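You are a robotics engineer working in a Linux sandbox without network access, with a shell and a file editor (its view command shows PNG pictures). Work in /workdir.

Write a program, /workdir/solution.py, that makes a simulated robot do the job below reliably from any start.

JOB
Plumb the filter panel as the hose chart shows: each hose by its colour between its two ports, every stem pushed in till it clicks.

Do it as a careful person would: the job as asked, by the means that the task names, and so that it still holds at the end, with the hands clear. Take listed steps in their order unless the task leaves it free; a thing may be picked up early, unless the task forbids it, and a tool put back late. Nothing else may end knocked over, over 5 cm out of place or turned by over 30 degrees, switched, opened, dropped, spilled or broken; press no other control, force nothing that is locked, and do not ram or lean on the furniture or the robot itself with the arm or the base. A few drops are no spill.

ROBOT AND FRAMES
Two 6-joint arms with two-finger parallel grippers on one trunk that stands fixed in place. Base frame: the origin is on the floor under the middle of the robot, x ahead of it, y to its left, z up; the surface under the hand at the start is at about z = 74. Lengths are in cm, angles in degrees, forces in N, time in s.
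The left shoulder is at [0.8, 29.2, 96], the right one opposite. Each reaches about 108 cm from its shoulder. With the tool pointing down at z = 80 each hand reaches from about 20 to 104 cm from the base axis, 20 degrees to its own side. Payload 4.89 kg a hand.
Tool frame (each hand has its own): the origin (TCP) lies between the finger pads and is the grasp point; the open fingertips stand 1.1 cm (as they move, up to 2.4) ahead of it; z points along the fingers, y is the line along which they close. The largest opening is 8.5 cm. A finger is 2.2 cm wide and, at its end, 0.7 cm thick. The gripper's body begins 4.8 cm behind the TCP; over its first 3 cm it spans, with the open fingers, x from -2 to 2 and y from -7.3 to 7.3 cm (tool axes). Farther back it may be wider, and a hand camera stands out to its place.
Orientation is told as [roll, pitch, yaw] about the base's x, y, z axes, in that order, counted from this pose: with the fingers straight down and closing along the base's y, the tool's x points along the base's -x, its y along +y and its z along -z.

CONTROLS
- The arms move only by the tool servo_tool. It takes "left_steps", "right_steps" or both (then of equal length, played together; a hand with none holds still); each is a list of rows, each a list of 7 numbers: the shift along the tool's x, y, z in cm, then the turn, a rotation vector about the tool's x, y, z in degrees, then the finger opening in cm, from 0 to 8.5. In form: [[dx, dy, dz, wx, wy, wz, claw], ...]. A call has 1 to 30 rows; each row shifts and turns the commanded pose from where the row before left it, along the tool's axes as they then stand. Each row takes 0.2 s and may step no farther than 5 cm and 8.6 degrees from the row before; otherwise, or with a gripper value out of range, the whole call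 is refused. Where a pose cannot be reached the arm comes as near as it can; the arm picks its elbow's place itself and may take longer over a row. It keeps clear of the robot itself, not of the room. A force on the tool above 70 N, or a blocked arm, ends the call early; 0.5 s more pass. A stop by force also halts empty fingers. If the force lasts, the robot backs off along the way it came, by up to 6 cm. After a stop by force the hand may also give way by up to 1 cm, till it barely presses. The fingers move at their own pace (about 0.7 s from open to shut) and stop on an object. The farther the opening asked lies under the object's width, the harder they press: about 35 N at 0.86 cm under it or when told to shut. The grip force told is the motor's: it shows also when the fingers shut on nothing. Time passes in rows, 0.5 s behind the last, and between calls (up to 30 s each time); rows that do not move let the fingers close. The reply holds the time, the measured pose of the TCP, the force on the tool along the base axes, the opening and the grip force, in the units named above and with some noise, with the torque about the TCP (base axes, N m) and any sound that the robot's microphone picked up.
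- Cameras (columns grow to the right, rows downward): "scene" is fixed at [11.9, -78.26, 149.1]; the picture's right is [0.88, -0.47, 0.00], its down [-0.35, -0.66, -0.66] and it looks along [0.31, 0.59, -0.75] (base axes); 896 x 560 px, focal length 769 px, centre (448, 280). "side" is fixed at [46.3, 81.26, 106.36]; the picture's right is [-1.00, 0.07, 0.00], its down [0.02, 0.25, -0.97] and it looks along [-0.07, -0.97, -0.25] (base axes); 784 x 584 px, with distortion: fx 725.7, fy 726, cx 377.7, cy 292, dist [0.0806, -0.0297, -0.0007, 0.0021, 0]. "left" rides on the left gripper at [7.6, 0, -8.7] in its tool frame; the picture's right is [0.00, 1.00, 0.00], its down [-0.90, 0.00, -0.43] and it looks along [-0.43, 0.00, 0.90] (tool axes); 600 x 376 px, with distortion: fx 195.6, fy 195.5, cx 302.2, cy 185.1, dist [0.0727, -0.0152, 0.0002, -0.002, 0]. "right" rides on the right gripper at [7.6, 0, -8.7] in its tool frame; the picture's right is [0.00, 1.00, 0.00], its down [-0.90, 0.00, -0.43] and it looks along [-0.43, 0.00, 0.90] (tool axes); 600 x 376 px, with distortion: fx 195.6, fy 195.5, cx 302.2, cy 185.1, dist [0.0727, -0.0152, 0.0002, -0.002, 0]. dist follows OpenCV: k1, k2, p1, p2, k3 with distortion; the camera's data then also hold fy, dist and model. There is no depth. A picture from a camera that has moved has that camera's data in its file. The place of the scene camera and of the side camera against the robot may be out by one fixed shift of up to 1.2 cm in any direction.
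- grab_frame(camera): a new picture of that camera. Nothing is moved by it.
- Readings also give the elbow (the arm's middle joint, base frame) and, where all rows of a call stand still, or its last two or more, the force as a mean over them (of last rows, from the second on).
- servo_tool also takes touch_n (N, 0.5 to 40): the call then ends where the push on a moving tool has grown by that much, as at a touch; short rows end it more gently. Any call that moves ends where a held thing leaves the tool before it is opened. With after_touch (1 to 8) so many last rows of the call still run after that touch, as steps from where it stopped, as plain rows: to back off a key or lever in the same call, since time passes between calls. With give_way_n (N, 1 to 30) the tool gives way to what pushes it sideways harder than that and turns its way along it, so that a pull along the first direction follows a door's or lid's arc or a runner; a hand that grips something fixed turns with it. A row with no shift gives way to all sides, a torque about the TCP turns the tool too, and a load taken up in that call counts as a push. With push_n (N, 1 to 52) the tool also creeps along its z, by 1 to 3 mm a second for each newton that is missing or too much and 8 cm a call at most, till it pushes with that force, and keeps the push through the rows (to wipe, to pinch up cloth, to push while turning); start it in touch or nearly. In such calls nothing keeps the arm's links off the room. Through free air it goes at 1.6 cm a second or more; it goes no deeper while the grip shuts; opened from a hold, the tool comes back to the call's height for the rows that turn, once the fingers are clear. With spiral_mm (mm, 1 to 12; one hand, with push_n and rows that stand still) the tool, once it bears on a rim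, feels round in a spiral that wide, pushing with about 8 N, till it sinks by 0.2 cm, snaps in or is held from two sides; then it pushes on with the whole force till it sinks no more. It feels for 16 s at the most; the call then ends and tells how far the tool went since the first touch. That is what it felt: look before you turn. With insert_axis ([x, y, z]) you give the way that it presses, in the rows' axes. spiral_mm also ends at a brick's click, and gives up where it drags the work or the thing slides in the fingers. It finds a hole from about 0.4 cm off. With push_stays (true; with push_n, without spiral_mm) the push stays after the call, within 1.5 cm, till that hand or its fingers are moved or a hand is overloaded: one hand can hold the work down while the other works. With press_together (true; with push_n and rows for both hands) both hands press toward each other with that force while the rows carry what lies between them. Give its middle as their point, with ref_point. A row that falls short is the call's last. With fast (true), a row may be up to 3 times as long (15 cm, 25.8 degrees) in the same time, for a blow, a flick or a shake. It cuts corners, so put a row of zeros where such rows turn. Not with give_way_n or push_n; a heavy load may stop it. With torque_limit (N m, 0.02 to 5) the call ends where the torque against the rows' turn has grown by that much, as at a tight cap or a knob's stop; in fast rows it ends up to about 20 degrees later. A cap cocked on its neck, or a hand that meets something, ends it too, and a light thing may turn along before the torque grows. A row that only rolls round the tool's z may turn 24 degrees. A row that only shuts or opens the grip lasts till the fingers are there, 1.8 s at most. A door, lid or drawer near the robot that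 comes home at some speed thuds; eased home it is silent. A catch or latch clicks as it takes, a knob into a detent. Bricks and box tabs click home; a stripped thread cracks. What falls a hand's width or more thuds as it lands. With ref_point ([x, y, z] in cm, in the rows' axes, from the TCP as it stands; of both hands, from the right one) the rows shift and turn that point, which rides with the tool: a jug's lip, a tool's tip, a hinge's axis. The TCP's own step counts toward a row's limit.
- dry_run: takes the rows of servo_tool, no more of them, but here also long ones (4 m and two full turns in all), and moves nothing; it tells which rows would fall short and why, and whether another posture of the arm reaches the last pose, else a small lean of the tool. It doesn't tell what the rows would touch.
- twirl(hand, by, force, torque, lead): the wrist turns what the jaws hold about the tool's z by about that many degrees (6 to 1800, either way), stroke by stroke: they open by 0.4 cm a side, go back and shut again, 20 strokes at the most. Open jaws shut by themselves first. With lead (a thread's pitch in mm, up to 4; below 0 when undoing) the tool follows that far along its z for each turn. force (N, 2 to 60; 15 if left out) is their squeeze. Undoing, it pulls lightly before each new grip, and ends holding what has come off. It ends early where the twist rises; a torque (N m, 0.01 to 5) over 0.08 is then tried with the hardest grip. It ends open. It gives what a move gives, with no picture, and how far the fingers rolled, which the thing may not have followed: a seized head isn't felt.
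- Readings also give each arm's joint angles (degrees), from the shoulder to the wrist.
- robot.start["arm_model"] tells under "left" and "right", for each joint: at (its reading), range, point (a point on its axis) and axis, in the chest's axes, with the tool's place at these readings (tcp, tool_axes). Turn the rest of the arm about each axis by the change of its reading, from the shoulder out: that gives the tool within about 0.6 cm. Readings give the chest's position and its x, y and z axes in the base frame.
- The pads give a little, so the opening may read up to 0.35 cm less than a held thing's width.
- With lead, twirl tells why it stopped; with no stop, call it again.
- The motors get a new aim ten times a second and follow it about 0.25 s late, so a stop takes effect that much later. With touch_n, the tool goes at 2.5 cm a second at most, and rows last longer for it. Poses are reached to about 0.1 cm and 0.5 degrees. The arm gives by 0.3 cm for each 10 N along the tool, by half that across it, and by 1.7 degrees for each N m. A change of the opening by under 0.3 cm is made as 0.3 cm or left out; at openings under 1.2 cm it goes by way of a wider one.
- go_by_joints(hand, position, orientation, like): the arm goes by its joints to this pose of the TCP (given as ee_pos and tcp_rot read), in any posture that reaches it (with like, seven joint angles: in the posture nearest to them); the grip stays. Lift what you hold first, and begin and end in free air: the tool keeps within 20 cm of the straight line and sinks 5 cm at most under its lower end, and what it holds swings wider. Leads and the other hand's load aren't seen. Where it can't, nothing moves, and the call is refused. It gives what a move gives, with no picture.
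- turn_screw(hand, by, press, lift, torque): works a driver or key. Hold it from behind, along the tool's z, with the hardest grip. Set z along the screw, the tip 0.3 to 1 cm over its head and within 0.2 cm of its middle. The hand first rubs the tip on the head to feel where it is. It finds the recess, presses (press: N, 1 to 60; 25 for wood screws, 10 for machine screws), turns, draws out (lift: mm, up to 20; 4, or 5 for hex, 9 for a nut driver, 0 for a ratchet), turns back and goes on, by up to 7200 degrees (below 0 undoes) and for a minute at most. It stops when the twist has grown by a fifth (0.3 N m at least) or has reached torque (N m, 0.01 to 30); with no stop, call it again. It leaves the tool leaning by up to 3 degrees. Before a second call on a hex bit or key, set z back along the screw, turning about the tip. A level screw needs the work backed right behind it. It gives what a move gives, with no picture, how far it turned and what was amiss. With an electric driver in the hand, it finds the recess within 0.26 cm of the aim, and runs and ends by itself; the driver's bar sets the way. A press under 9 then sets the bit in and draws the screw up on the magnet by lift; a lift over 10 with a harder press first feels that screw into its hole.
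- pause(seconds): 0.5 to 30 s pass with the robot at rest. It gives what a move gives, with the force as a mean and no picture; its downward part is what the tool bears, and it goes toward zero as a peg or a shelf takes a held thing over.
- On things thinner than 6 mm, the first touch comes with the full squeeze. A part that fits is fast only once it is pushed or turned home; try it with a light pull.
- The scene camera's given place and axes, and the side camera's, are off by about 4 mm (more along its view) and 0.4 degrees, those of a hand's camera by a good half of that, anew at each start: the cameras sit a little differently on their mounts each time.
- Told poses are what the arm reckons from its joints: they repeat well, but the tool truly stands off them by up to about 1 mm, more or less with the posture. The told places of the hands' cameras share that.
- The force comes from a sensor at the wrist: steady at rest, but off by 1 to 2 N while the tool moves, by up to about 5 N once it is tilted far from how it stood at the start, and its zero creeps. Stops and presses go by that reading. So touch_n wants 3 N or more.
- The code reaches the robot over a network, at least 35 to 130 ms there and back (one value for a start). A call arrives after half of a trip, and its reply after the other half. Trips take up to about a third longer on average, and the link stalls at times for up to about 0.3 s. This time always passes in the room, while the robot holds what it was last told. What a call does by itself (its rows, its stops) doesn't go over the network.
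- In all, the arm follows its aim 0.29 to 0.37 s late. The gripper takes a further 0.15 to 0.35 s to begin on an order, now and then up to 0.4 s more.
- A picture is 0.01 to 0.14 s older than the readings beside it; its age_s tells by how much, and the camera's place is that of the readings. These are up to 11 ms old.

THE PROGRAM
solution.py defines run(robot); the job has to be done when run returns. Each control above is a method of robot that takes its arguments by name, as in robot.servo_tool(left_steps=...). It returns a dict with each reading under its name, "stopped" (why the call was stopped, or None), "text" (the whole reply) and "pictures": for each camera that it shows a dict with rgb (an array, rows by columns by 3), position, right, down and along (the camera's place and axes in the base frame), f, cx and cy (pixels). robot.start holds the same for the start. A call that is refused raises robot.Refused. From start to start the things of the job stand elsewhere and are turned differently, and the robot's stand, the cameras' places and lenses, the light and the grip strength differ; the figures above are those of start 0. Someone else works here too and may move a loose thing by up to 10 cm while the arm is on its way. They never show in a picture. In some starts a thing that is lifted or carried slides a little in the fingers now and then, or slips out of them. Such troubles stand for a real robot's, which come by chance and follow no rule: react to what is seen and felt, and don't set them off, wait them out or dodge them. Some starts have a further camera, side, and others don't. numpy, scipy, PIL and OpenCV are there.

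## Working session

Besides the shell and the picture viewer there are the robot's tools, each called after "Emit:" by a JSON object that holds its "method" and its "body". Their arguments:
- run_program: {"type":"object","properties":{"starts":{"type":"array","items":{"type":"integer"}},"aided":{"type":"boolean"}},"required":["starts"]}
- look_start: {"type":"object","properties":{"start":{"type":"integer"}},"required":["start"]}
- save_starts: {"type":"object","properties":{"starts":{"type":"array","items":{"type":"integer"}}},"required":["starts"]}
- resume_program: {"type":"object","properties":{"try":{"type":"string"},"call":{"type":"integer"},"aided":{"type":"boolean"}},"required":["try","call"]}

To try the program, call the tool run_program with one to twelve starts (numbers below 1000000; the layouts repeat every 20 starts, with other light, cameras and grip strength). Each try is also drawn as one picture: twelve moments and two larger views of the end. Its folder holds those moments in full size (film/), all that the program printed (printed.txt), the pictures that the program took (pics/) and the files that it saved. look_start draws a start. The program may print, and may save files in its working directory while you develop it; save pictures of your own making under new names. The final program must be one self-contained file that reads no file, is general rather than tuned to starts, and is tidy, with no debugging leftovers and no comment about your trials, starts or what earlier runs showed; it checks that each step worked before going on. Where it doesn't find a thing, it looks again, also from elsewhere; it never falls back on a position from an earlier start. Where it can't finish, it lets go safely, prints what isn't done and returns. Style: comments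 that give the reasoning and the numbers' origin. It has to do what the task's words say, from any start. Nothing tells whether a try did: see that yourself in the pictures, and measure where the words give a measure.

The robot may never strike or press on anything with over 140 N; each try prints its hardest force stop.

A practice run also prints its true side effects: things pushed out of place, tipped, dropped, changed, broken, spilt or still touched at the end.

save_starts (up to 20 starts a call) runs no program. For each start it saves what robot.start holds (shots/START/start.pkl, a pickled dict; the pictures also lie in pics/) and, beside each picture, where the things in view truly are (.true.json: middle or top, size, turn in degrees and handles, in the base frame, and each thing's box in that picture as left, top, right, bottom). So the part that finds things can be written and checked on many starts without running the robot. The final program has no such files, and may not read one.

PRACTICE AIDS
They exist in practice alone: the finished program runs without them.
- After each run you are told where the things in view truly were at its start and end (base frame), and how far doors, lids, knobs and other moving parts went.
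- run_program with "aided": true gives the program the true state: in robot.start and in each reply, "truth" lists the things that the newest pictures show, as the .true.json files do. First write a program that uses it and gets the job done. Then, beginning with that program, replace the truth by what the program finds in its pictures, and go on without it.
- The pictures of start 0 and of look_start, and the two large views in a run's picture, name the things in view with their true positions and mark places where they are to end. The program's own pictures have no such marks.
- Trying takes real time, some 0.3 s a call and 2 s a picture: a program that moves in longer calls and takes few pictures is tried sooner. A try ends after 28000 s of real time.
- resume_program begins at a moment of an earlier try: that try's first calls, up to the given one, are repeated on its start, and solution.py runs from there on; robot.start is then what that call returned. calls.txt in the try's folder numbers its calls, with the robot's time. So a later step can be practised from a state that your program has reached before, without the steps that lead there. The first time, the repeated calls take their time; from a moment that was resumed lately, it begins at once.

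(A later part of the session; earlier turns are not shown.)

View /workdir/v/a.png

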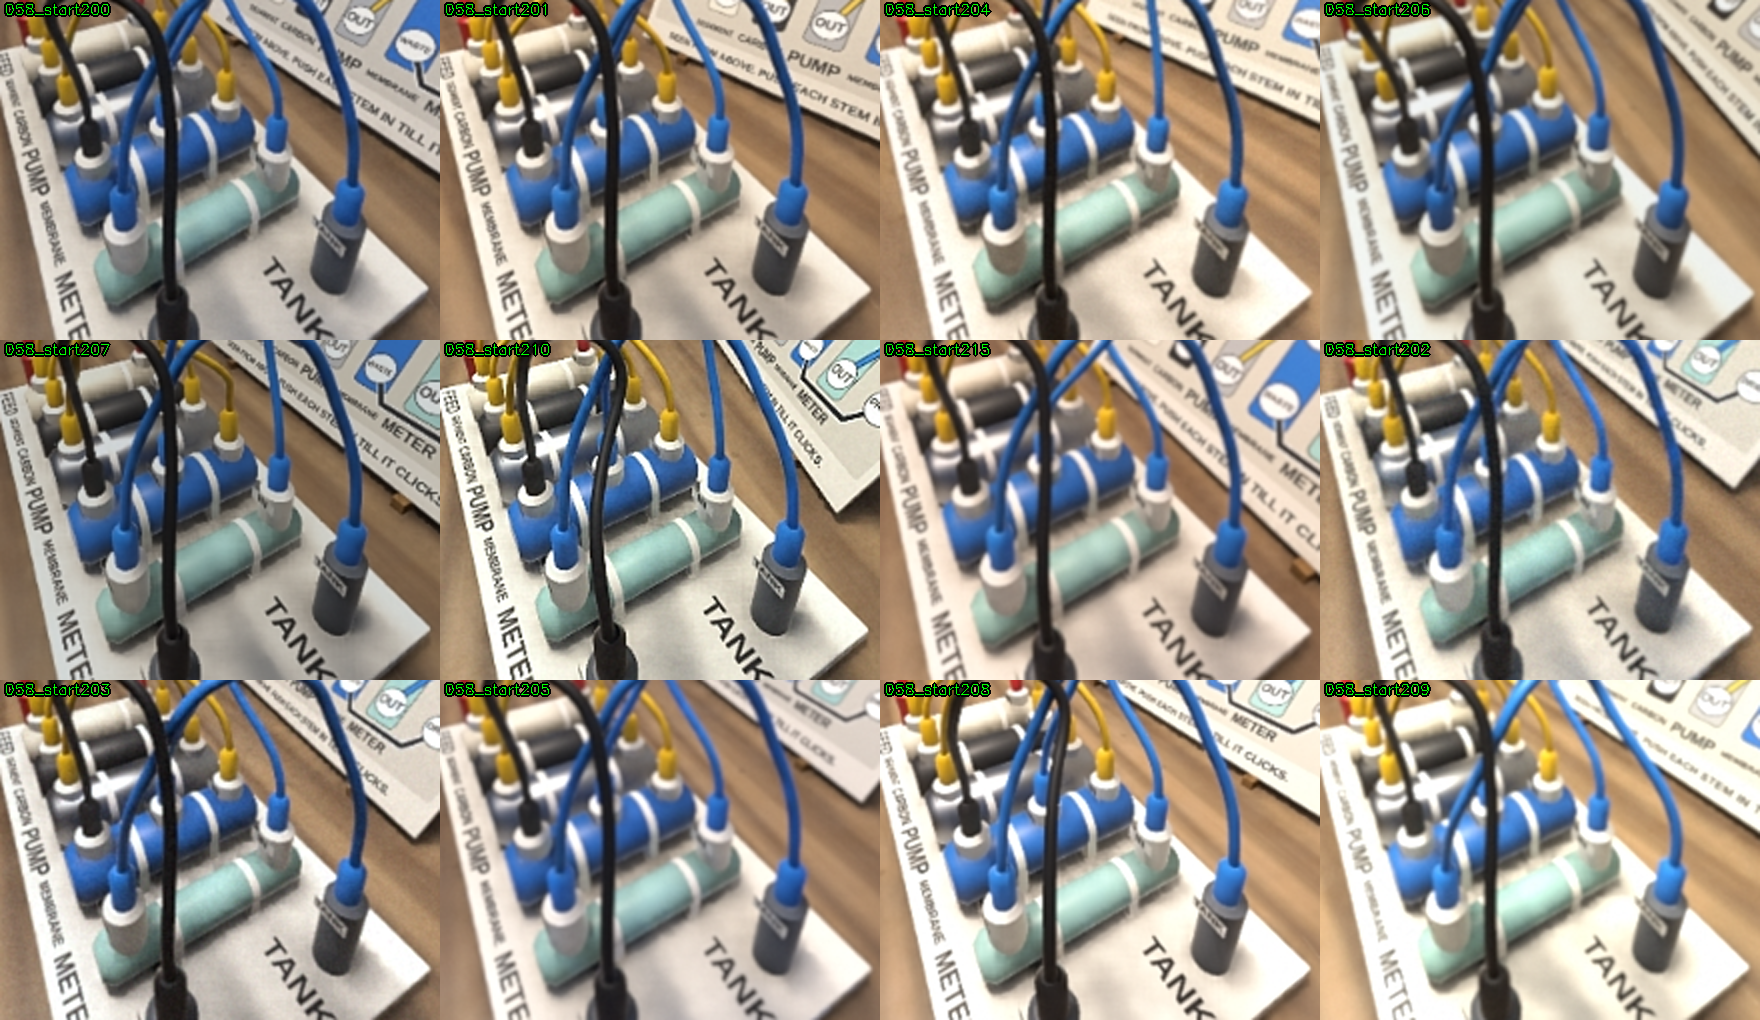

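View /workdir/runs/058_start201/film.png

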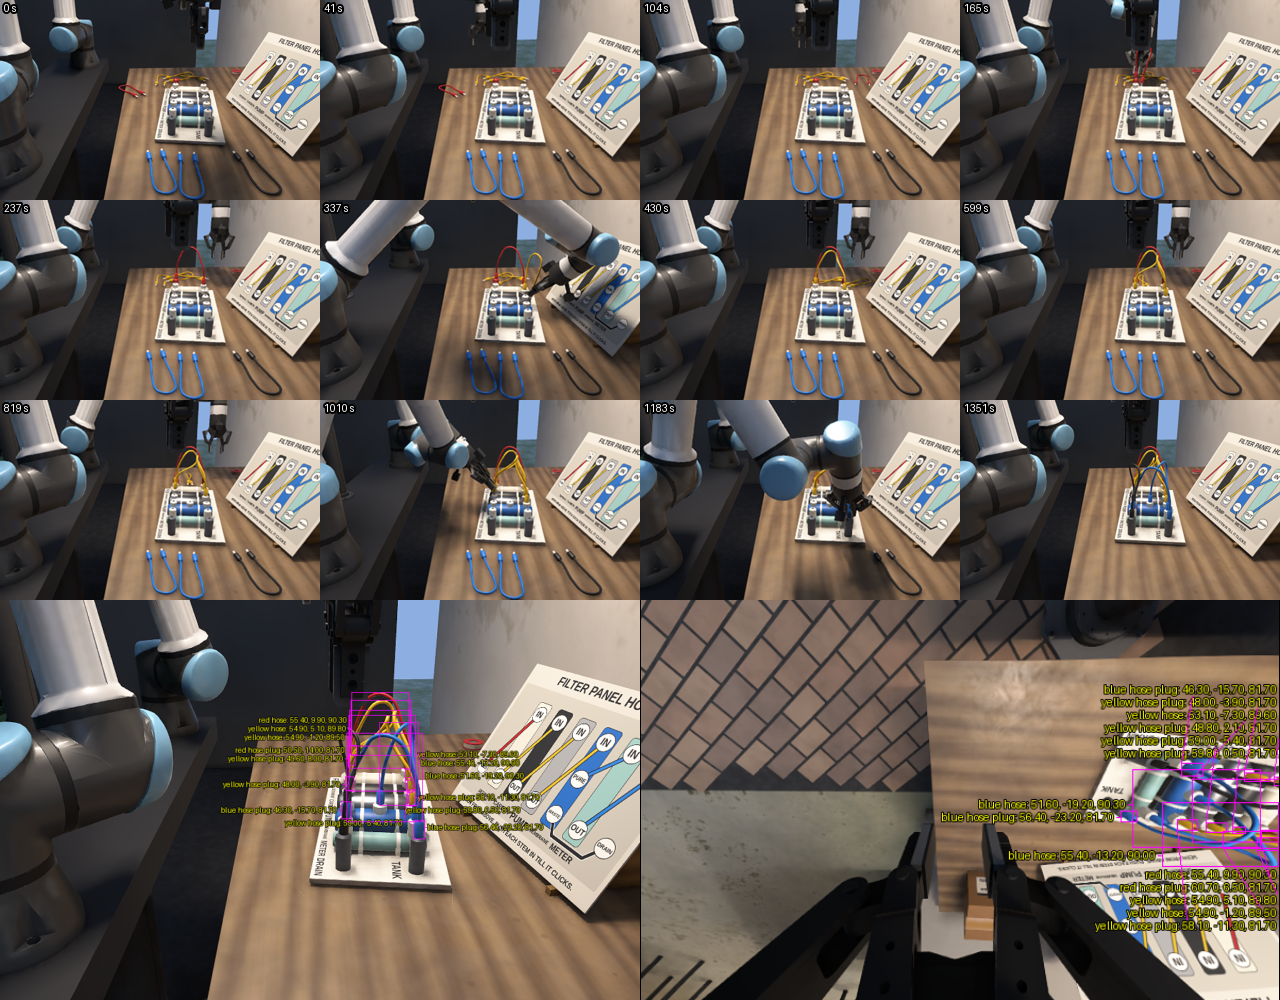

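```bash
cd /workdir && sed -n 330,700p solution.py
```

```text
    def lean(self, force):
        """Shift the aim by as much as the arm gives under this force (base axes) on the tool. Returns that shift."""
        axes = tool_axes(self.pose[3:])
        self.servo([np.r_[-GIVE * (force @ axes), 0, 0, 0]])
        return axes @ (-GIVE * (force @ axes))

    def grip(self, opening):
        """Set the fingers and return the width that they come to."""
        self.opening = opening
        self.servo([np.zeros(6)])
        return float(self.read('grip_width'))

    def look(self, last_row=FINGER_ROW):
        return View(self.robot.grab_frame(camera=self.name)['pictures'][self.name], self.mount, last_row)

# --------------------------------------------------------------------------------------------------------- the panel
class Panel:
    """The panel's place (x, y, z of its frame's origin, and yaw)."""

    def __init__(self, place):
        self.place = np.array(place, float)
        self.origin, self.yaw, self.axes = self.place[:3], self.place[3], about_z(self.place[3])
        self.table = self.origin[2] - PORT_HEIGHT

    def to_base(self, points):
        return np.asarray(points, float) @ self.axes.T + self.origin

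    def to_panel(self, points):
        return (np.asarray(points, float) - self.origin) @ self.axes

    def port(self, name):
        return self.to_base([*PORTS[name], 0])

    def abreast(self, points):
        """Whether any of the points lies on, before or behind the plate, rather than beside it."""
        return np.abs(self.to_panel(points)[:, 1]).min() < PLATE[1]


def bore_contrast(grey, step):
    """How much darker (log ratio) each spot of a top view is than the darkest part of a ring round it.

    An empty port is a dark bore of 0.33 cm radius in a flat top of 0.7 cm radius."""
    level = cv2.GaussianBlur(np.log(grey + 12), (0, 0), 0.12 / step)
    ring = [cv2.warpAffine(level, np.float32([[1, 0, x], [0, 1, y]]), level.shape[::-1], borderMode=cv2.BORDER_REPLICATE)
            for x, y, _ in heading(np.arange(0., 360, 45)) * 0.68 / step]
    return np.min(ring, 0) - level


def search_panel(view, height):
    """The place where the panel fits a picture from above best, and how well (about 1 in plain view).

    Its landmarks stay in sight when hoses are on it: the edge of the white plate, and the black and the blue cartridge."""
    half_depth, half_width, thickness = PLATE
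    edge = np.array([(x, side * half_width, 0, side) for x in np.linspace(-9, 9, 8) for side in (-1, 1)]
                    + [(side * half_depth, y, side, 0) for y in (-20, -16, -9, 0, 9, 16, 20) for side in (-1, 1)])
    tops = {y: [(x, y, z + radius) for x in (-4, -1.2, 1.2, 4)] for y, z, radius in CARTRIDGES}

    def fit(places, gap):
        def tint(colour, spots):
            x, y, z = np.transpose(spots)[..., None]
            yaws = places[:, 3:]
            return view.sample(view.tint(colour), places[:, None, :3] + x * heading(yaws) + y * heading(yaws + 90) + z * UP)

        level = np.full(len(edge), thickness - PORT_HEIGHT)
        inside, outside = (tint('white', np.c_[edge[:, :2] + k * edge[:, 2:], level]) for k in (-gap, gap))
        marks = [np.minimum(inside - outside, 1).mean(1),
                 np.minimum(tint('black', tops[6]) - tint('black', tops[12]), 1).mean(1),
                 np.minimum(tint('blue', tops[-6]) - tint('blue', tops[6]), 1).mean(1)]
        return 0.7 * marks[0] + 0.3 * np.min(marks, 0)

    def refined(guess):
        return guess + climb(lambda offsets, number: fit(guess + offsets, max(1 - number / 10, 0.25)), [0.7, 0.7, 0, 2], 12)

    middles = level_grid([58, 0, height], (36, 30), 1.2).reshape(-1, 3)
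    guesses = [np.c_[middles, np.full(len(middles), yaw)] for yaw in np.arange(-40., 41, 4)]
    guesses = np.array([places[fit(places, 1.2).argmax()] for places in guesses])
    places = np.array([refined(guess) for guess in guesses[np.argsort(-fit(guesses, 1.2))[:6]]])
    scores = fit(places, 0.5)
    return Panel(places[scores.argmax()]), scores.max()


def looks_into(view, mouth):
    """Whether a port is in the picture, and seen steeply enough (37 degrees) for its bore to show."""
    return view.shows(mouth) and unit(view.centre - mouth)[2] > 0.6


def find_bore(view, expected, reach):
    """The pixel of a port's bore within reach of the expected point, or None."""
    if not looks_into(view, expected):
        return None
    step = 0.05
    grid = level_grid(expected, (reach + 1, reach + 1), step)
    grey = view.sample(view.rgb[..., 0].astype(np.float32), grid)       # all port tops, the red one too, are light in red
    contrast = bore_contrast(grey, step) * (np.linalg.norm(grid - expected, axis=-1) < reach)
    darkest = np.unravel_index(contrast.argmax(), contrast.shape)
    if contrast[darkest] < 0.15:
        return None
    middle = grid[darkest]
    for _ in range(3):
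        radius = np.linalg.norm(grid - middle, axis=-1)
        rim = np.percentile(grey[(radius > 0.5) & (radius < 0.7)], 20)
        weight = np.clip(0.7 * rim + 0.3 * grey[darkest] - grey, 0, None) * (radius < 0.55)
        if not weight.any():
            return None
        middle = np.tensordot(weight, grid, 2) / weight.sum()
    return view.pixel(middle)


def fit_panel(pictures, panel, mount, names, free_mount=False):
    """Fit the panel's place, and if asked the camera's mount, to the bores of the named ports in one hand's pictures.

    Returns panel, mount, the number of sightings that agree and their rms error in pixels."""
    grid = np.array([(*PORTS[name], 0) for name in names]).reshape(-1, 3)
    # Spreads: the told mounting errors; the panel may slide and turn, but it stands on the table.
    spread = np.r_[np.repeat([0.25, np.radians(0.25)], 3) * (1 if free_mount else 1e-3),
                   1, 1, 0.03 if free_mount else 1e-3, 1]
    x = expected = np.r_[mount, panel.place]
    for reach in (1.0, 0.6, 0.4):
        # Further out from a dark port, the edge of its post could pass for the bore.
        ports = list(zip(Panel(x[6:]).to_base(grid), [min(reach, 0.5) if name in DARK_PORTS else reach for name in names]))
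        seen = [[(i, pixel) for i, port in enumerate(ports) if (pixel := find_bore(View(p, x[:6]), *port)) is not None]
                for p in pictures]
        seen = [(p, [i for i, _ in s], np.array([pixel for _, pixel in s])) for p, s in zip(pictures, seen) if s]
        if not seen:
            return panel, mount, 0, np.inf

        def errors(x):
            ports = Panel(x[6:]).to_base(grid)
            return np.concatenate([View(p, x[:6]).pixel(ports[indices]) - pixels for p, indices, pixels in seen])

        x = least_squares(lambda x: np.r_[errors(x).ravel() / 0.4, (x - expected) / spread], x,
                          loss='soft_l1', x_scale=spread).x
    error = np.linalg.norm(errors(x), axis=1)
    good = error < 1.5
    return Panel(x[6:]), x[:6], int(good.sum()), float(np.sqrt(np.sum(error[good] ** 2) / max(good.sum(), 1)))


# --------------------------------------------------------------------------------------------------------- the chart
# The chart is an A3 sheet on an easel. On it, u runs from the middle to the left and v from the lower edge upward.
# It shows the panel from above; each port is a circle of 1.7 cm radius. All measured in a rectified picture.
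CHART_SIZE, CHART_LEAN, CHART_FOOT = (42., 29.7), 30., 1.5      # width and height; lean; lower edge above the table
CHART_PORTS = {name: np.array([0.95 * y, 14.7 + 1.14 * x]) for name, (x, y) in PORTS.items()}


def chart_points(places, spots):
    """Where spots (u, v) of the sheet lie for each place of the chart (x, y, z of its lower edge's middle, and yaw)."""
    places, spots, lean = np.asarray(places)[..., None, :], np.asarray(spots, float), np.radians(CHART_LEAN)
    upward = heading(places[..., 3]) * np.sin(lean) + UP * np.cos(lean)
    return places[..., :3] + spots[..., :1] * heading(places[..., 3] + 90) + spots[..., 1:] * upward


def search_chart(views, panel):
    """The chart's place behind the panel, and how well it fits. The landmarks are the black and the blue cartridge of
    its drawing, 3.7 cm wide, each with white circles at its ends."""
    rows = (6.7, 11, 12.5, 17, 18.5, 22.7)
    inside = [(u, v) for u in (-1.45, 1.45) for v in rows]
    outside = [(u, v) for u in (-2.3, 2.3) for v in rows] + [(u, v) for u in (-1, 1) for v in (5.5, 23.9)]
    circles = [(u, v + up) for v in (8.3, 21.1) for u, up in ((-1.25, 0.5), (1.25, -0.5), (0, -1.25), (0, 1.25))]
    spots = np.array(inside + outside + circles)
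    weights = np.concatenate([np.full(len(part), weight / len(part))
                              for part, weight in ((inside, 1), (outside, -0.5), (circles, -0.5))])

    def fit(places):
        marks = []
        for colour, port in (('black', 'CARBON IN'), ('blue', 'MEMBRANE IN')):
            points = chart_points(places, spots + [CHART_PORTS[port][0], 0])
            marks.append(np.mean([np.minimum(view.sample(view.tint(colour), points) @ weights, 1) for view in views], 0))
        return (np.min(marks, 0) + np.mean(marks, 0)) / 2

    feet = panel.to_base(level_grid([27, 0, CHART_FOOT - PORT_HEIGHT], (16, 22), 0.7)).reshape(-1, 3)
    guesses = [np.c_[feet, np.full(len(feet), panel.yaw + yaw)] for yaw in np.arange(-35, 36, 7.)]
    best = np.vstack(guesses)[np.concatenate([fit(places) for places in guesses]).argmax()]
    place = best + climb(lambda offsets, _: fit(best + offsets), [0.5, 0.5, 0.2, 4], 12)
    return place, fit(place)


def drawn_line(first, second):
    """Spots along the line between two ports, outside their circles. The chart leads a line that would run through
    a third port of the same row round it, 2.9 cm to the outside."""
    a, b = CHART_PORTS[first], CHART_PORTS[second]
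    if a[1] == b[1] and abs(a[0] - b[0]) > 8:
        outward = np.sign(a[1] - CHART_PORTS['PURE'][1])
        return np.linspace(a + 2.4 * unit(b - a), b + 2.4 * unit(a - b), 20) + [0, 2.9 * outward]
    return np.linspace(a + 2.2 * unit(b - a), b + 2.2 * unit(a - b), 20)


def read_chart(views, place):
    """The chart's lines as (colour, port, port). A line is a stripe that stands out in its colour from the paper
    0.8 cm to both sides for most of its length; the clearest ones are taken first, and no port has two."""
    found = []
    for first, second in combinations(PORTS, 2):
        line = drawn_line(first, second)
        across = unit(line[-1] - line[0])[::-1] * [1, -1]
        offsets = np.arange(-0.3, 0.31, 0.15)[:, None] + [0, -0.8, 0.8]
        points = chart_points(place, line + offsets[..., None, None] * across)
        for colour in COLOURS:
            tints = np.array([view.sample(view.tint(colour), points) for view in views])
            clear = np.percentile(tints[:, :, 0] - tints[:, :, 1:].max(2), 40, axis=-1).max()
            found.append((clear * (0.3 if colour == 'black' else 1), colour, first, second))        # colours are dark too
    lines = []
    for clear, colour, first, second in sorted(found, reverse=True):
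        if clear > 0.15 and not any(port in line for line in lines for port in (first, second)):
            lines.append((colour, first, second))
    return lines


# ------------------------------------------------------------------------------------------- room for the hand to move
NO_LOAD = np.empty((0, 4))
OWN_STAND = ((-50, -60, 0), (16, 60, 81)), ((-50, -25, 0), (0, 25, 104))       # its top, and the post between the arms


def gripper_spheres(opening):
    """The gripper as spheres (x, y, z, radius) in the tool frame, after the robot's description and its pictures."""
    half, tip = opening / 2, 2.4 - 1.3 * (opening / 8.5) ** 2
    side = [(x, half + 0.35, tip - back, 0.35) for x in (-0.75, 0.75) for back in (0.35, 1.4, 2.6)]
    side += [(0, half + 1.2, tip - 4.2, 1.2), (0, 0.6 * half + 3, -4, 1.4), (0, 0.2 * half + 4.9, -7, 1.6),
             (0, 0.5 * half + 1, -4.5, 2), (-4.3, 1, -9.7, 1.3), (-4.3, 1, -11.5, 1.3)]
    middle = [(0, 0, -7.5, 3), (0, 0, -12.5, 3.9), (0, 0, -16, 4), (0, 0, -20, 4.2),
              (8.1, 0, -10, 1.8), (5.5, 0, -11.5, 1.5)]
    return np.array(side + [(x, -y, z, r) for x, y, z, r in side] + middle)


def arch(a, b):
    """Points along a hose that rises from the ports a and b. It keeps its tight bend, so its legs lean together
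    up to a height of 14 cm."""
    rise = np.linspace(0, 1, 16)[:, None]
    inward = 0.9 * np.clip(1.4 * rise - 0.4, 0, 1) ** 1.3
    return np.vstack([port + ((a + b) / 2 - port) * inward + 14 * UP * rise for port in (a, b)])


@dataclass
class Room:
    """What the hands must keep clear of."""
    arms: list
    panel: Panel = None
    chart: np.ndarray = None                        # middle of its lower edge and yaw
    standing: dict = field(default_factory=dict)    # link -> points along its hose, in the panel frame

    def including(self, link, line):
        """The room as it would be with the link's hose along this line."""
        return replace(self, standing={**self.standing, link: self.panel.to_panel(line)})

    def distance(self, points):
        """From each point to the nearest obstacle. What is not yet located is assumed to fill all its likely room."""
        table = self.panel.table if self.panel else NOMINAL_TABLE
        distance = np.min([points[..., 2] - table, *(box_distance(points, *box) for box in OWN_STAND)], 0)
        if self.panel is None:
            return np.minimum(distance, points[..., 2] - table - 22)
        local = self.panel.to_panel(points)
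        if self.chart is None:
            distance = np.minimum(distance, box_distance(local, (19, -36, -9), (50, 36, 19)))
        else:
            across, upward = chart_points(self.chart, np.eye(2)) - self.chart[:3]
            on_sheet = (points - self.chart[:3]) @ np.c_[across, upward, np.cross(across, upward)]
            half, height, easel = CHART_SIZE[0] / 2, CHART_SIZE[1], 14
            distance = np.minimum(distance, box_distance(on_sheet, (-half, -3, -0.5), (half, height, easel)))
        distance = np.minimum(distance, box_distance(points - self.panel.origin, *STOCK_CORNER))
        plate = np.array([PLATE[0], PLATE[1], PLATE[2] - PORT_HEIGHT])
        distance = np.minimum(distance, box_distance(local, plate * [-1, -1, 2], plate))
        near = np.all(np.abs(local) < [22, 34, 26], -1)
        local, nearest = local[near], distance[near]
        for y, height, radius in CARTRIDGES:
            ends = np.array([(-5.8, y, height), (5.8, y, height)])
            nearest = np.minimum(nearest, segment_distance(local, *ends) - radius)
        beside_post = np.c_[cKDTree(PORT_GRID[:, :2]).query(local[:, :2])[0], local[:, 2]]
        nearest = np.minimum(nearest, box_distance(beside_post, (-POST_RADIUS, -PORT_HEIGHT), (POST_RADIUS, 0)))
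        if self.standing:
            nearest = np.minimum(nearest, cKDTree(np.vstack(list(self.standing.values()))).query(local)[0] - 0.6)
        distance[near] = nearest
        return distance

    def gaps(self, arm, joints, load, opening):
        """For each row of joint angles, the room round each sphere of gripper, load, wrist and forearm.

        The room that the joints have left counts too, 4 degrees as 1 cm. A hose that is not held upright sags."""
        tcp, axes, links, _ = arm.forward(joints)
        spheres = np.vstack([gripper_spheres(arm.opening if opening is None else opening), load])
        elbow, wrist = links[:, 2:3], links[:, 3:4]
        links = np.concatenate([links[:, 3:], (elbow + 3 * wrist) / 4, (elbow + wrist) / 2], 1)
        centres = np.concatenate([links, tcp[:, None] + spheres[:, :3] @ axes.transpose(0, 2, 1)], 1)
        other_arm = self.arms[arm is self.arms[0]].resting_links
        distance = np.min([self.distance(centres)] + [segment_distance(centres, *link) - 11 for link in other_arm], 0)
        gaps = distance - np.r_[np.full(links.shape[1], 6.5), spheres[:, 3]]
        if len(load):
            plug_axes = axes @ unit(load[0, :3] - load[1, :3])
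            gaps[:, -len(load):] -= 2 * np.linalg.norm(plug_axes[:, :2], axis=1, keepdims=True)
        downward = 80 - angle_between(axes[:, :, 2], -UP)
        return np.c_[gaps, np.c_[np.minimum(joints - arm.limits[:, 0], arm.limits[:, 1] - joints), downward] / 4]

    def pose_gaps(self, arm, poses, load, opening):
        joints, found = arm.inverse(poses)
        return np.where(found[:, None], self.gaps(arm, joints, load, opening), -99.)

    def clearance(self, arm, poses, load=NO_LOAD, opening=None):
        return self.pose_gaps(arm, poses, load, opening).min(1)

    def crowding(self, arm, poses, load=NO_LOAD, opening=None):
        """A cost for each pose that grows as parts come within 2 cm of something; infinite for an overlap."""
        gaps = self.pose_gaps(arm, poses, load, opening)
        return np.where(gaps.min(1) > -0.3, np.sum(np.maximum(2 - gaps, 0) ** 2, 1), np.inf)

    def route(self, arm, goal, load=NO_LOAD):
        """A path of poses through free air to the goal, or None.

        The joints go straight from stop to stop. The stops lie above or behind both ends, and scattered between them.
        Legs are checked only when they are part of the shortest route so far. Each part has to keep 1 cm of room, or
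        what it has at the ends; less than 3 cm costs extra."""
        ends = np.array([arm.pose, goal])
        stops = [shifted(pose, rise * UP - back * tool_axes(pose[3:])[:, 2]) for pose in ends
                 for rise, back in ((3, 0), (8, 0), (15, 0), (22, 0), (0, 5), (4, 8), (10, 12))]
        stops, found = arm.inverse(np.vstack([ends, stops]))
        if not found[:2].all():
            return None
        needed = np.minimum(self.gaps(arm, stops[:2], load, None).min(0) - 0.3, 1)
        random = np.random.default_rng(0)
        stops = stops[found]
        pairs, share = stops[random.integers(len(stops), size=(2, 150))], random.random((150, 1))
        scattered = pairs[0] * share + pairs[1] * (1 - share) + random.normal(size=(150, 6)) * [10, 10, 14, 20, 20, 15]
        stops = np.vstack([stops, scattered[self.gaps(arm, scattered, load, None).min(1) > 3][:30]])
        costs = 2 + np.linalg.norm((stops[:, None] - stops) * [0.5, 0.5, 0.4, 0.2, 0.2, 0.15], axis=-1)
        legs = {}
        for _ in range(150):
            previous = dijkstra(costs, indices=0, return_predecessors=True)[1]
            chain = [1]
            while chain[0] > 0:
                chain.insert(0, previous[chain[0]])
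            if chain[0] < 0:
                break
            fresh = [leg for leg in zip(chain, chain[1:]) if leg not in legs]
            if not fresh:
                return paced(arm, *(np.concatenate(part) for part in zip(*(legs[leg] for leg in zip(chain, chain[1:])))))
            for i, j in fresh:
                joints = np.linspace(stops[i], stops[j], 3 + int(costs[i, j] / 0.7))[1:]
                gaps = self.gaps(arm, joints, load, None)
                legs[i, j] = joints, gaps[:, :-7].min(1)
                costs[i, j] += 0.4 * np.sum(np.maximum(3 - legs[i, j][1], 0) ** 2) if np.all(gaps >= needed) else np.inf
        return None


def paced(arm, joints, room):
    """The poses of the rows along a line of joint angles. The arm cuts corners at speed, so it is slow in tight places."""
    tcp, axes, _, _ = arm.forward(joints)
    turns = np.degrees(Rotation.from_matrix(axes[:-1].transpose(0, 2, 1) @ axes[1:]).magnitude())
    speed = np.clip(0.35 + room[1:] / 8, 0.45, 1)
    rows = np.r_[0, np.cumsum(np.maximum(np.linalg.norm(np.diff(tcp, axis=0), axis=1) / 4.4, turns / 7.5) / speed)]
    even = np.linspace(0, rows[-1], int(rows[-1]) + 2)
    tcp, axes, _, _ = arm.forward(np.column_stack([np.interp(even, rows, angles) for angles in joints.T]))
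    return np.c_[tcp, tool_angles(axes)]

# ---------------------------------------------------------------------------------------------------- finding plugs
class Plug:
    """A plug's middle and its axis, which points toward the stem's tip."""

    def __init__(self, colour, middle, axis, score=0.):
        self.colour, self.middle, self.axis, self.score = colour, np.array(middle, float), unit(axis), score
        self.tip, self.root = self.middle + self.axis * PLUG_LENGTH / 2, self.middle - self.axis * PLUG_LENGTH / 2
        self.body = self.root + self.axis * BODY_LENGTH / 2


# A plug's outline as points: place along the axis from its middle, place across it, the outward direction along and
# across, the radius of the round end that an oblique view adds there, and the part that the point belongs to.
SIDES, ENDS, TUBE, STEM, COLLAR = range(5)
SHOULDER = PLUG_LENGTH / 2 - STEM_LENGTH
BLUR = 0.05                             # a strong colour spreads this far over its edge in a picture
OUTLINE = np.array(
    [(s, side * BODY_RADIUS, 0, side, 0, SIDES) for s in (-1.75, -1.3, -0.8, -0.3, 0.15) for side in (-1, 1)]
    + [(s, side * 0.45, out, 0, 0.45, ENDS) for s, out in ((SHOULDER, 1), (-PLUG_LENGTH / 2, -1)) for side in (-1, 1)]
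    + [(s, side * TUBE_RADIUS, 0, side, 0, TUBE) for s in (-2.7, -3.2) for side in (-1, 1)]
    + [(s, side * STEM_RADIUS, 0, side, 0, STEM) for s in (1.2, 1.7) for side in (-1, 1)]
    + [(PLUG_LENGTH / 2, 0, 1, 0, 0.25, STEM), (SHOULDER, 0, -1, 0, -0.2, COLLAR)])
```

```bash
cd /workdir && sed -n 700,1080p solution.py
```

```text
    + [(PLUG_LENGTH / 2, 0, 1, 0, 0.25, STEM), (SHOULDER, 0, -1, 0, -0.2, COLLAR)])


def outline_contrast(views, colour, middles, axes, gap, all_show=False):
    """For each guess of a plug's pose, the mean step in tint across each part of its outline, over the views that
    show it. The tint is sampled this gap inside and outside the edge."""
    along, across, out_along, out_across, rim, part = OUTLINE.T
    along, across = along + BLUR * out_along, across + BLUR * out_across
    weights = (part[:, None] == np.arange(5)) / np.bincount(part.astype(int))
    total, count = np.zeros((len(middles), 5)), np.zeros((len(middles), 1))
    for view in views:
        seen = view.shows(middles + 2 * axes) & view.shows(middles - 2 * axes) | all_show
        middle, axis = middles[seen, None], axes[seen, None]
        ray = unit(middle - view.centre)
        sideways = unit(np.cross(axis, ray))
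        onward, slant = np.cross(ray, sideways), np.abs(np.sum(axis * ray, -1, keepdims=True))
        edge = middle + along[:, None] * axis + across[:, None] * sideways + (rim * out_along)[:, None] * slant * onward
        outward = gap * (out_along[:, None] * onward + out_across[:, None] * sideways)
        if seen.any():
            pairs = np.stack([edge - outward, edge + outward])
            inside, outside = np.concatenate([view.sample(view.tint(colour), pairs[:, :, part < STEM]),
                                              view.sample(view.tint('white'), pairs[:, :, part >= STEM])], 2)
            total[seen] += (inside - outside) @ weights
            count[seen] += 1
    return total / np.maximum(count, 1)


def plug_likeness(contrast):
    """About 1 for a plug in plain view. It is low unless the body's sides and ends, collar and tube are all there."""
    needed = np.min(contrast[:, [SIDES, ENDS, COLLAR, TUBE]] * [1, 1.3, 1.2, 2.5], 1)
    return 0.5 * needed + contrast @ [0.1, 0.15, 0.05, 0.15, 0.05]


def fit_plug(views, guess, shift, turn, penalty=None):
    """Move a plug to where its outline fits the views best, going from coarse edges to fine ones.

    shift and turn are the spreads of the search along and about the base's axes; penalty weighs unlikely poses."""
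    gaps = np.r_[np.full(3, 0.32), np.linspace(0.3, 0.13, 9)]
    views = [view for view in views if view.shows(guess.tip) and view.shows(guess.root)]     # the same ones for all poses

    def moved(offsets):
        return guess.middle + offsets[..., :3], Rotation.from_rotvec(offsets[..., 3:], degrees=True).apply(guess.axis)

    def fit(offsets, number):
        contrast = outline_contrast(views, guess.colour, *moved(offsets), gaps[number], True)
        return contrast @ [1, 0.4, 0.3, 0.15, 0] - (penalty(*moved(offsets)) if penalty else 0)

    middle, axis = moved(climb(fit, np.r_[np.ones(3) * shift, np.ones(3) * turn], len(gaps)))
    score = plug_likeness(outline_contrast(views, guess.colour, middle[None], axis[None], 0.32, True))[0]
    return Plug(guess.colour, middle, axis, score)


def plug_rise(views, colour, mouth):
    """How far a plug in a port stands above its seat, or None if the port has none.

    The body's sides and the tube together show 0.5 or more where there is a plug, and 0.2 at most where there is none."""
    views = [view for view in views if view.shows(mouth) and view.shows(mouth + 4 * UP)]
    plug = fit_plug(views, Plug(colour, mouth + (SHOULDER + 0.3) * UP, -UP), np.array([0.1, 0.1, 0.3]), 1)
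    sides = outline_contrast(views, colour, plug.middle[None], plug.axis[None], 0.22, True)[0, SIDES]
    tube = tube_likeness(views, colour, plug.root + np.linspace(0.8, 2.4, 5)[:, None] * UP, -plug.axis).mean()
    rise = plug.middle - SHOULDER * UP - mouth
    return rise[2] if sides + tube > 0.38 and np.linalg.norm(rise[:2]) < 0.6 and -0.7 < rise[2] < STEM_LENGTH else None


def mean_seen(views, points, measure):
    """The mean of measure(view) over the views that show each point; 0 where none does."""
    seen = np.array([view.shows(points) for view in views])
    return np.sum(seen * np.array([measure(view) for view in views]), 0) / np.maximum(seen.sum(0), 1)


def search_plugs(views, colour, places, axes, penalty, most):
    """The plugs of a colour whose bodies are at some of the places with about one of the axes, best first.

    A patch of the colour as thick as a body, with something much whiter a stem's distance away, is worth a full test."""
    def thickness(view):
        width = 2 * BODY_RADIUS * view.focal[0] / np.median(np.linalg.norm(places - view.centre, axis=1))
        core = cv2.erode(cv2.GaussianBlur(view.tint(colour), (0, 0), width / 8), np.ones((max(int(width / 3), 1),) * 2))
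        patches = cv2.morphologyEx(core, cv2.MORPH_TOPHAT, np.ones((int(3.5 * width) | 1,) * 2))
        return np.minimum(view.sample(patches, places), 0.8)

    def stem_contrast(view):
        body, stem, tube = view.sample(view.tint('white'), bodies + np.array([0, 2.1, -2.1])[:, None, None] * axes)
        return np.minimum(stem - np.maximum(body, tube), 0.8)

    thick = mean_seen(views, places, thickness)
    spots = np.argsort(-thick)[:min(np.sum(thick > 0.3), 12000)]
    if len(spots) == 0:
        return []
    bodies, thick = np.repeat(places[spots], len(axes), 0), np.repeat(thick[spots], len(axes))
    axes = np.tile(axes, (len(spots), 1))
    promising = np.argsort(-mean_seen(views, bodies, stem_contrast) - thick)
    promising = promising[first_in_cell(bodies[promising] / 1.2, 50)][:15000]     # lest dark patches crowd plugs out
    bodies, axes = bodies[promising], axes[promising]
    middles = bodies + axes * STEM_LENGTH / 2
    score = plug_likeness(outline_contrast(views, colour, middles, axes, 0.32))
    plugs = []
    for _ in range(most):
        best = score.argmax()
        if score[best] < 0.3:
            break
        plug = fit_plug(views, Plug(colour, middles[best], axes[best]), 0.25, 7, penalty)
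        score[np.linalg.norm(bodies - bodies[best], axis=1) < 1] = 0
        score[segment_distance(bodies, plug.root, plug.middle) < 1] = 0
        if plug.score > 0.3 and all(np.linalg.norm(plug.body - other.body) > 1.1 for other in plugs):
            plugs.append(plug)
    return sorted(plugs, key=lambda plug: -plug.score)


# ---------------------------------------------------------------------------------------------------- finding hoses
HALF_STEPS = 24
TRACE_STEP = TUBE_LENGTH / 2 / HALF_STEPS
BEND = 8 + HALF_STEPS                   # the number of the point in the middle of a hose's line


class Hose:
    """A loose hose: its plugs and the middle line of its tube from the first plug's root on. With one plug only, it is
    the half that could be followed from there."""

    def __init__(self, plugs, tube, score):
        self.plugs, self.tube, self.score, self.colour = plugs, tube, score, plugs[0].colour
        ends = [np.linspace(plug.tip, plug.root, 8) for plug in plugs]
        self.line = np.vstack([ends[0], tube] + [end[::-1] for end in ends[1:]])
        radii = [STEM_RADIUS] * 3 + [BODY_RADIUS] * 5
        self.radii = np.array(radii + [TUBE_RADIUS] * len(tube) + radii[::-1] * (len(plugs) - 1))
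        self.turning = np.sum(wrapped(np.diff(azimuth(np.diff(tube, axis=0)))))     # to the left, from the first plug
        self.mouth = np.mean([plug.tip for plug in plugs], 0)                       # the U's open end
        self.forward = unit((self.mouth - self.line[BEND]) * [1, 1, 0])

    def overhang(self, plug):
        """How far the bend would lie on the wrong side of this plug, were the hose stood on it. Some hoses are set askew;
        the weight of such a bend draws the free leg across the held one."""
        aside = np.cross(plug.axis, UP)
        return max(-(self.line[BEND] - plug.root) @ aside * np.sign((self.mouth - plug.tip) @ aside), 0)

    def inside(self, points):
        """How deep the points reach into the U, seen from above."""
        return max(cv2.pointPolygonTest(self.line[:, :2].astype(np.float32), (x, y), True) for x, y, _ in points.tolist())

    def burden(self, hoses):
        """For each point of the line, how likely it is that a hose lies across it. Heights are known to about 0.4 cm."""
        likely = np.zeros(len(self.line))
        for hose in hoses:
            offsets = hose.line - self.line[:, None]
            crossing = np.linalg.norm(offsets[..., :2], axis=-1) < self.radii[:, None] + hose.radii - 0.17
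            if hose is self:
                crossing = np.triu(crossing, 15) | np.tril(crossing, -15)
            elif len(self.plugs) == len(hose.plugs) == 2 and max(self.inside(hose.line), hose.inside(self.line)) < 0.4:
                continue                # they only touch
            likely = np.maximum(likely, np.max(crossing * np.clip(0.6 + offsets[..., 2], 0, 1), 1))
        return likely


def tube_likeness(views, colour, points, directions):
    """Up to 1 where a tube runs through the points in these directions. One view alone cannot vouch for that."""
    total, count = np.zeros(len(points)), np.zeros(len(points))
    for view in views:
        sideways = unit(np.cross(directions, points - view.centre))
        tint = view.sample(view.streaks(colour), points + np.array([0, -0.2, 0.2, -0.65, 0.65])[:, None, None] * sideways)
        seen = view.shows(points)
        total += seen * np.minimum([0.4, 0.3, 0.3, -0.2, -0.2] @ tint, 1)
        count += seen
    return (total + 0.2 * np.maximum(2 - count, 0)) / np.maximum(count, 2)


def trace_tube(views, plug, steps, aloft=None):
    """Follow the tube from a plug's root, by beam search in space. It bends smoothly; a lying one bends mostly sideways,
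    and aloft gives its penalty for each height.

    Returns the likely paths, best first, with their last directions and their mean scores."""
    bends = (-26, -16, -7, 0, 7, 16, 26)
    turns = np.radians([turn for turn in product(bends, (-9, 0, 9) if aloft else bends) if np.hypot(*turn) < 28])
    stiffness = turns ** 2 @ [0.8, 1.5 if aloft else 0.8]
    paths, directions, scores = plug.root[None, None], -plug.axis[None], np.zeros(1)
    for _ in range(steps):
        left = unit(np.cross(UP, directions + [1e-6, 0, 0]))
        directions = unit(directions[:, None] + turns[:, :1] * left[:, None]
                          + turns[:, 1:] * np.cross(directions, left)[:, None]).reshape(-1, 3)
        points = np.repeat(paths[:, -1], len(turns), 0) + TRACE_STEP * directions
        scores = ((scores[:, None] - stiffness).ravel() + tube_likeness(views, plug.colour, points, directions)
                  - (aloft(points[:, 2]) if aloft else 0))
        kept = np.argsort(-scores)[:np.sum(scores > scores.max() - 5)]
        kept = kept[first_in_cell(np.c_[points / 0.35, directions / 0.25][kept], 1)]
        # One branch must not crowd the others out.
        kept = kept[first_in_cell(np.c_[points[:, :2], 2 * directions[:, :2]][kept], 5)][:400]
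        paths = np.concatenate([paths[kept // len(turns)], points[kept, None]], 1)
        directions, scores = directions[kept], scores[kept]
    return paths, directions, scores / steps


def hose_candidates(views, colour, places, table):
    """The hoses of one colour that may lie at some of the places: pairs of plugs whose traces meet head on, and the
    halves traced from clear plugs."""
    def unrest(middles, axes):          # most plugs lie flat on the table, and none lies under it
        height = middles[:, 2] - 0.8 * axes[:, 2] - table - BODY_RADIUS
        return 0.1 * np.abs(height) + 0.5 * np.maximum(-height, 0) + 0.3 * np.abs(axes[:, 2])

    def aloft(z):                       # a tube rests on the table if it can, and is never much above the places
        height = z - table - TUBE_RADIUS
        return 0.05 * np.clip(height, 0, 3) + np.maximum(-height, 0) + 0.2 * np.maximum(z - ceiling, 0)

    ceiling = places[:, 2].max() + 3
    plugs = search_plugs(views, colour, places, heading(np.arange(0., 360, 15)), unrest, 12)
    halves = [(plug, *trace_tube(views, plug, HALF_STEPS, aloft)) for plug in plugs if plug.score > 0.5]
    hoses = [Hose([plug], paths[0], scores[0]) for plug, paths, _, scores in halves
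             if plug.score > 0.7 and scores[0] > max(1.22 - plug.score, 0.38)]
    for (plug, paths, directions, scores), (other, others, backward, other_scores) in combinations(halves, 2):
        miss = (np.linalg.norm(paths[:, None, -1] - others[:, -1], axis=-1)
                + angle_between(directions[:, None], -backward) / 60)
        rating = np.where(miss < 2, (scores[:, None] + other_scores) / 2 - 0.1 * miss, 0)
        i, j = np.unravel_index(rating.argmax(), rating.shape)
        if rating[i, j] > 0.38:
            tube = np.vstack([paths[i, :-1], (paths[i, -1] + others[j, -1]) / 2, others[j, -2::-1]])
            hoses.append(Hose([plug, other], tube, rating[i, j]))
    return hoses


def search_hoses(views, places, table):
    """The hoses at these places. Whole and clear ones come first; one that shares a stem with another, or mostly runs
    along another, is that one or its shadow seen a second time."""
    hoses = []
    for hose in sorted([hose for colour in COLOURS for hose in hose_candidates(views, colour, places, table)],
                       key=lambda hose: -len(hose.plugs) - hose.score - 0.3 * min(plug.score for plug in hose.plugs)):
        tips = [plug.tip for other in hoses for plug in other.plugs]
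        if not any(np.linalg.norm(plug.tip - tip) < 1.1 for tip in tips for plug in hose.plugs):
            if not hoses or np.mean(cKDTree(np.vstack([other.line for other in hoses])).query(hose.line)[0] < 0.7) < 0.6:
                hoses.append(hose)
    return hoses


def tube_end(views, plug, seated):
    """The plug that the tube from this one leads to. seated are the mouths of the ports that have a plug."""
    paths, directions, scores = trace_tube(views, plug, 2 * HALF_STEPS)
    middles = paths[:, -1] + directions * PLUG_LENGTH / 2
    scores += 0.3 * plug_likeness(outline_contrast(views, plug.colour, middles, directions, 0.32))
    best = np.argmax(scores - (cKDTree(seated).query(middles)[0] < 1.5))
    return Plug(plug.colour, middles[best], directions[best])


def search_hanging(views, guess, seated, room):
    """The free plug of a hose that has one end seated, and how sure that is (about 1 in plain view).

    It is nearly always close to the guess, but it may have been pushed aside. A real plug has its tube rising from it.
    seated are the mouths of the ports that have a plug, which must not be mistaken for it."""
    def oddness(middles, axes):
        miss = np.sum(((middles - guess.middle) / [0.8, 0.8, 0.5]) ** 2, -1) + (angle_between(axes, guess.axis) / 8) ** 2
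        return 0.25 * miss / (miss + 4) + (ports.query(middles[..., :2])[0] < 1.1)

    def rating(plug):
        # Where the sight lines of two seated plugs cross, there seems to be a third one.
        bodies = seated + BODY_LENGTH / 2 * UP
        own_views = sum(segment_distance(bodies, view.centre, 2 * plug.body - view.centre).min() > 0.9 for view in views)
        unreal = own_views < 2 or replace(room, standing={}).distance(np.array([plug.tip, plug.body])).min() < -0.3
        return (plug.score + trace_tube(views, plug, 12)[2][0]) / 2 - oddness(plug.middle, plug.axis) - 0.35 * unreal

    ports = cKDTree(seated[:, :2])
    places = np.vstack([level_grid(guess.body + UP * z, (6, 6), 0.25).reshape(-1, 3) for z in np.arange(-3.3, 3.4, 0.3)])
    places = places[ports.query(places[:, :2])[0] > 1.3]
    axes = unit(np.vstack([guess.axis] + [heading(np.arange(0., 360, 45)) * lean + guess.axis for lean in (0.2, 0.45)]))
    plugs = [fit_plug(views, guess, 0.3, 4, oddness), *search_plugs(views, guess.colour, places, axes, oddness, 6)]
    ratings = [rating(plug) for plug in plugs]
    return plugs[int(np.argmax(ratings))], max(ratings)


# ----------------------------------------------------------------------------------------------------------- planning
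OPEN = 3.0                              # leaves 0.8 cm on each side of a plug, and passes the other plug 4 cm away
NARROW = 2.0                            # leaves 0.7 cm on each side of a tube
PAD_WIDTH = 2.2
LAYING_ROOM = (-9, 23.5), (21, 51)      # the table beside the panel, in the panel frame with y outward
PAD_CORNER = np.array([-1.1, 0., 2.4])  # the corner of the closed finger pads that is farthest from the camera
# A hose with one plug upright, measured in pictures: (outward, upward) from that plug's shoulder to the other's tip.
HANGING = np.array([(0, 1.3), (0, 2.6), (0.1, 4), (0.2, 5.4), (0.4, 6.8), (0.6, 8.2), (0.9, 9.6), (1.2, 11), (1.6, 12.3),
                    (2.3, 13.5), (3.4, 14.2), (4.7, 14), (5.7, 13.1), (6.2, 11.8), (6.3, 10.4), (6, 9), (5.6, 7.6),
                    (5.2, 6.2), (4.7, 4.8), (4.2, 3.4), (3.7, 2), (3.3, 0.7), (3.1, -0.3), (2.9, -1.35), (2.7, -2.4),
                    (2.5, -3.4)])
OWN_LEG = 10                            # so many of these points lie above the upright plug
# Where to feel for a bore: along and across the hand's heading, likeliest first. Its chamfer takes a tip from 0.13 cm
# off. The aim is less sure along the heading, which is the camera's line of sight.
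TAPS = sorted([(0.19 * (i + j % 2 / 2), 0.165 * j) for i in range(-3, 4) for j in range(-2, 3)],
              key=lambda tap: np.hypot(tap[0] / 1.8, tap[1]))[:23]


class Hold:
    """How a plug sits in the fingers: its tip, its axis and the side that the hand is on, in the tool frame.

    The fingers lie at a slant to the plug, so that the tube passes the gripper's body. The pads reach depth past the
    plug's axis; 0.55 cm just clears the table. They leave so much of its length free, which clears the port."""

    def __init__(self, slant=33., depth=0.55, free=2.):
        self.slant, self.depth, self.free = slant, depth, free
        sine, cosine = np.sin(np.radians(slant)), np.cos(np.radians(slant))
        self.axis, self.side = np.array([sine, 0., cosine]), np.array([cosine, 0., -sine])
        self.tip = PAD_CORNER + (free + PAD_WIDTH * sine) * self.axis + depth * self.side

    def corrected(self, tip, slant):
        """The hold with the plug's tip at this point of the tool frame, and the plug pivoted to this slant."""
        hold = Hold(slant)
        hold.tip = tip
        return hold

    def as_seen(self, view, pose, colour):
        """The hold with the plug moved across its axis to where the near edge of its shoulder is in a view from that pose.

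        The camera looks only 24 degrees off that way, so the shift is good to 0.1 cm at best; three quarters are taken."""
        shifts, turns = np.arange(-1.1, 0.9, 0.03), np.radians([-40, -20, 0, 20, 40])[:, None]
        edge = self.tip - STEM_LENGTH * self.axis + BODY_RADIUS * (np.cos(turns) * self.side + np.sin(turns) * [0, 1, 0])
        edges = edge + shifts[:, None, None] * self.side
        inside, outside = (view.sample(view.tint(colour), point_of(pose, edges + gap * self.axis)) for gap in (-0.1, 0.1))
        return self.corrected(self.tip + 0.75 * shifts[np.argmax((inside - outside).mean(1))] * self.side, self.slant)

    def pose(self, tip, axis, side):
        """The hand's pose with the plug's tip and axis as given and the hand toward that side of it."""
        across = unit(np.cross(axis, side))
        in_tool = [self.axis, self.side, np.cross(self.axis, self.side)]
        return pose_with(self.tip, tip, tool_angles(np.c_[axis, np.cross(across, axis), across] @ in_tool))

    def upright(self, tip, yaw):
        """The pose with the plug pointing down. The hand then leans toward the azimuth yaw + 180."""
        return self.pose(tip, -UP, -heading(yaw))

    def load(self, hang):
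        """The hose as spheres, with its other plug toward the tool's +y (hang 1) or -y (hang -1)."""
        line = self.tip - (HANGING[:, 1:] + STEM_LENGTH) * self.axis + HANGING[:, :1] * [0, hang, 0]
        return np.c_[line, np.where(np.abs(HANGING[:, 1]) < 2, BODY_RADIUS, TUBE_RADIUS) + 0.3]


# For a hanging plug: no table is in the pads' way, but its tube bulges toward the wrist, which needs 3 degrees more.
DEEP_HOLD = Hold(36., depth=1.1, free=2.2)
PUSHING_HOLD = Hold(depth=1.65, free=PLUG_LENGTH + 0.1)     # round the tube, with the pads' corners on the plug's back


def hanging_line(anchor, out):
    return anchor + HANGING[:, :1] * out + HANGING[:, 1:] * UP


def hanging_plug(colour, line):
    root, _, middle, _, tip = line[-5:]
    return Plug(colour, middle, tip - root)


class Link:
    """One line of the chart, and the ports of it that have their plug."""

    def __init__(self, colour, *ports):
        self.colour, self.ports, self.seated = colour, ports, []
        self.rows = [PORTS[port][1] for port in ports]
        self.out = heading(0.)          # the side to which the hose's free end is meant to hang
        self.seen = None                # the line of the hose in the panel frame, if that end hangs otherwise
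        self.failures = self.shifts = self.spreads = 0
        self.attempts = []              # the hand's poses for the grasps that were begun
        self.random = np.random.default_rng(0)

    def __str__(self):
        return f'{self.colour} hose {self.ports[0]} - {self.ports[1]}'

    def other(self, port):
        return self.ports[self.ports[0] == port]

    def line(self, panel):
        """Points along the hose as it stands on the panel."""
        mouths = [panel.port(port) for port in self.seated]
        if len(mouths) == 2:
            return arch(*mouths)
        return hanging_line(mouths[0], self.out) if self.seen is None else panel.to_base(self.seen)

    def whim(self, poses):
        """Costs that keep a failed grasp from being repeated: one for each earlier attempt within about 1 cm and
        10 degrees of a pose, and a random one that grows with the failures."""
        scale = np.repeat([1, 10], 3)
        repeats = sum(np.linalg.norm(wrapped(poses - pose) / scale, axis=-1) < 1.2 for pose in self.attempts)
        return 15 * repeats + 8 * self.failures * self.random.random(poses.shape[:-1])


class Grasp:
    """A way to take a loose hose: by a plug, or by a piece of its tube that is treated as one. The hand comes from
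    above, or with a lean to one side."""

    def __init__(self, hose, plug, hold, lean=0.):
        self.hose, self.plug, self.hold, self.lean = hose, plug, hold, lean
        self.radius = BODY_RADIUS if plug in hose.plugs else TUBE_RADIUS
        self.pose = hold.pose(plug.tip, plug.axis, Rotation.from_rotvec(lean * plug.axis, degrees=True).apply(UP))
```

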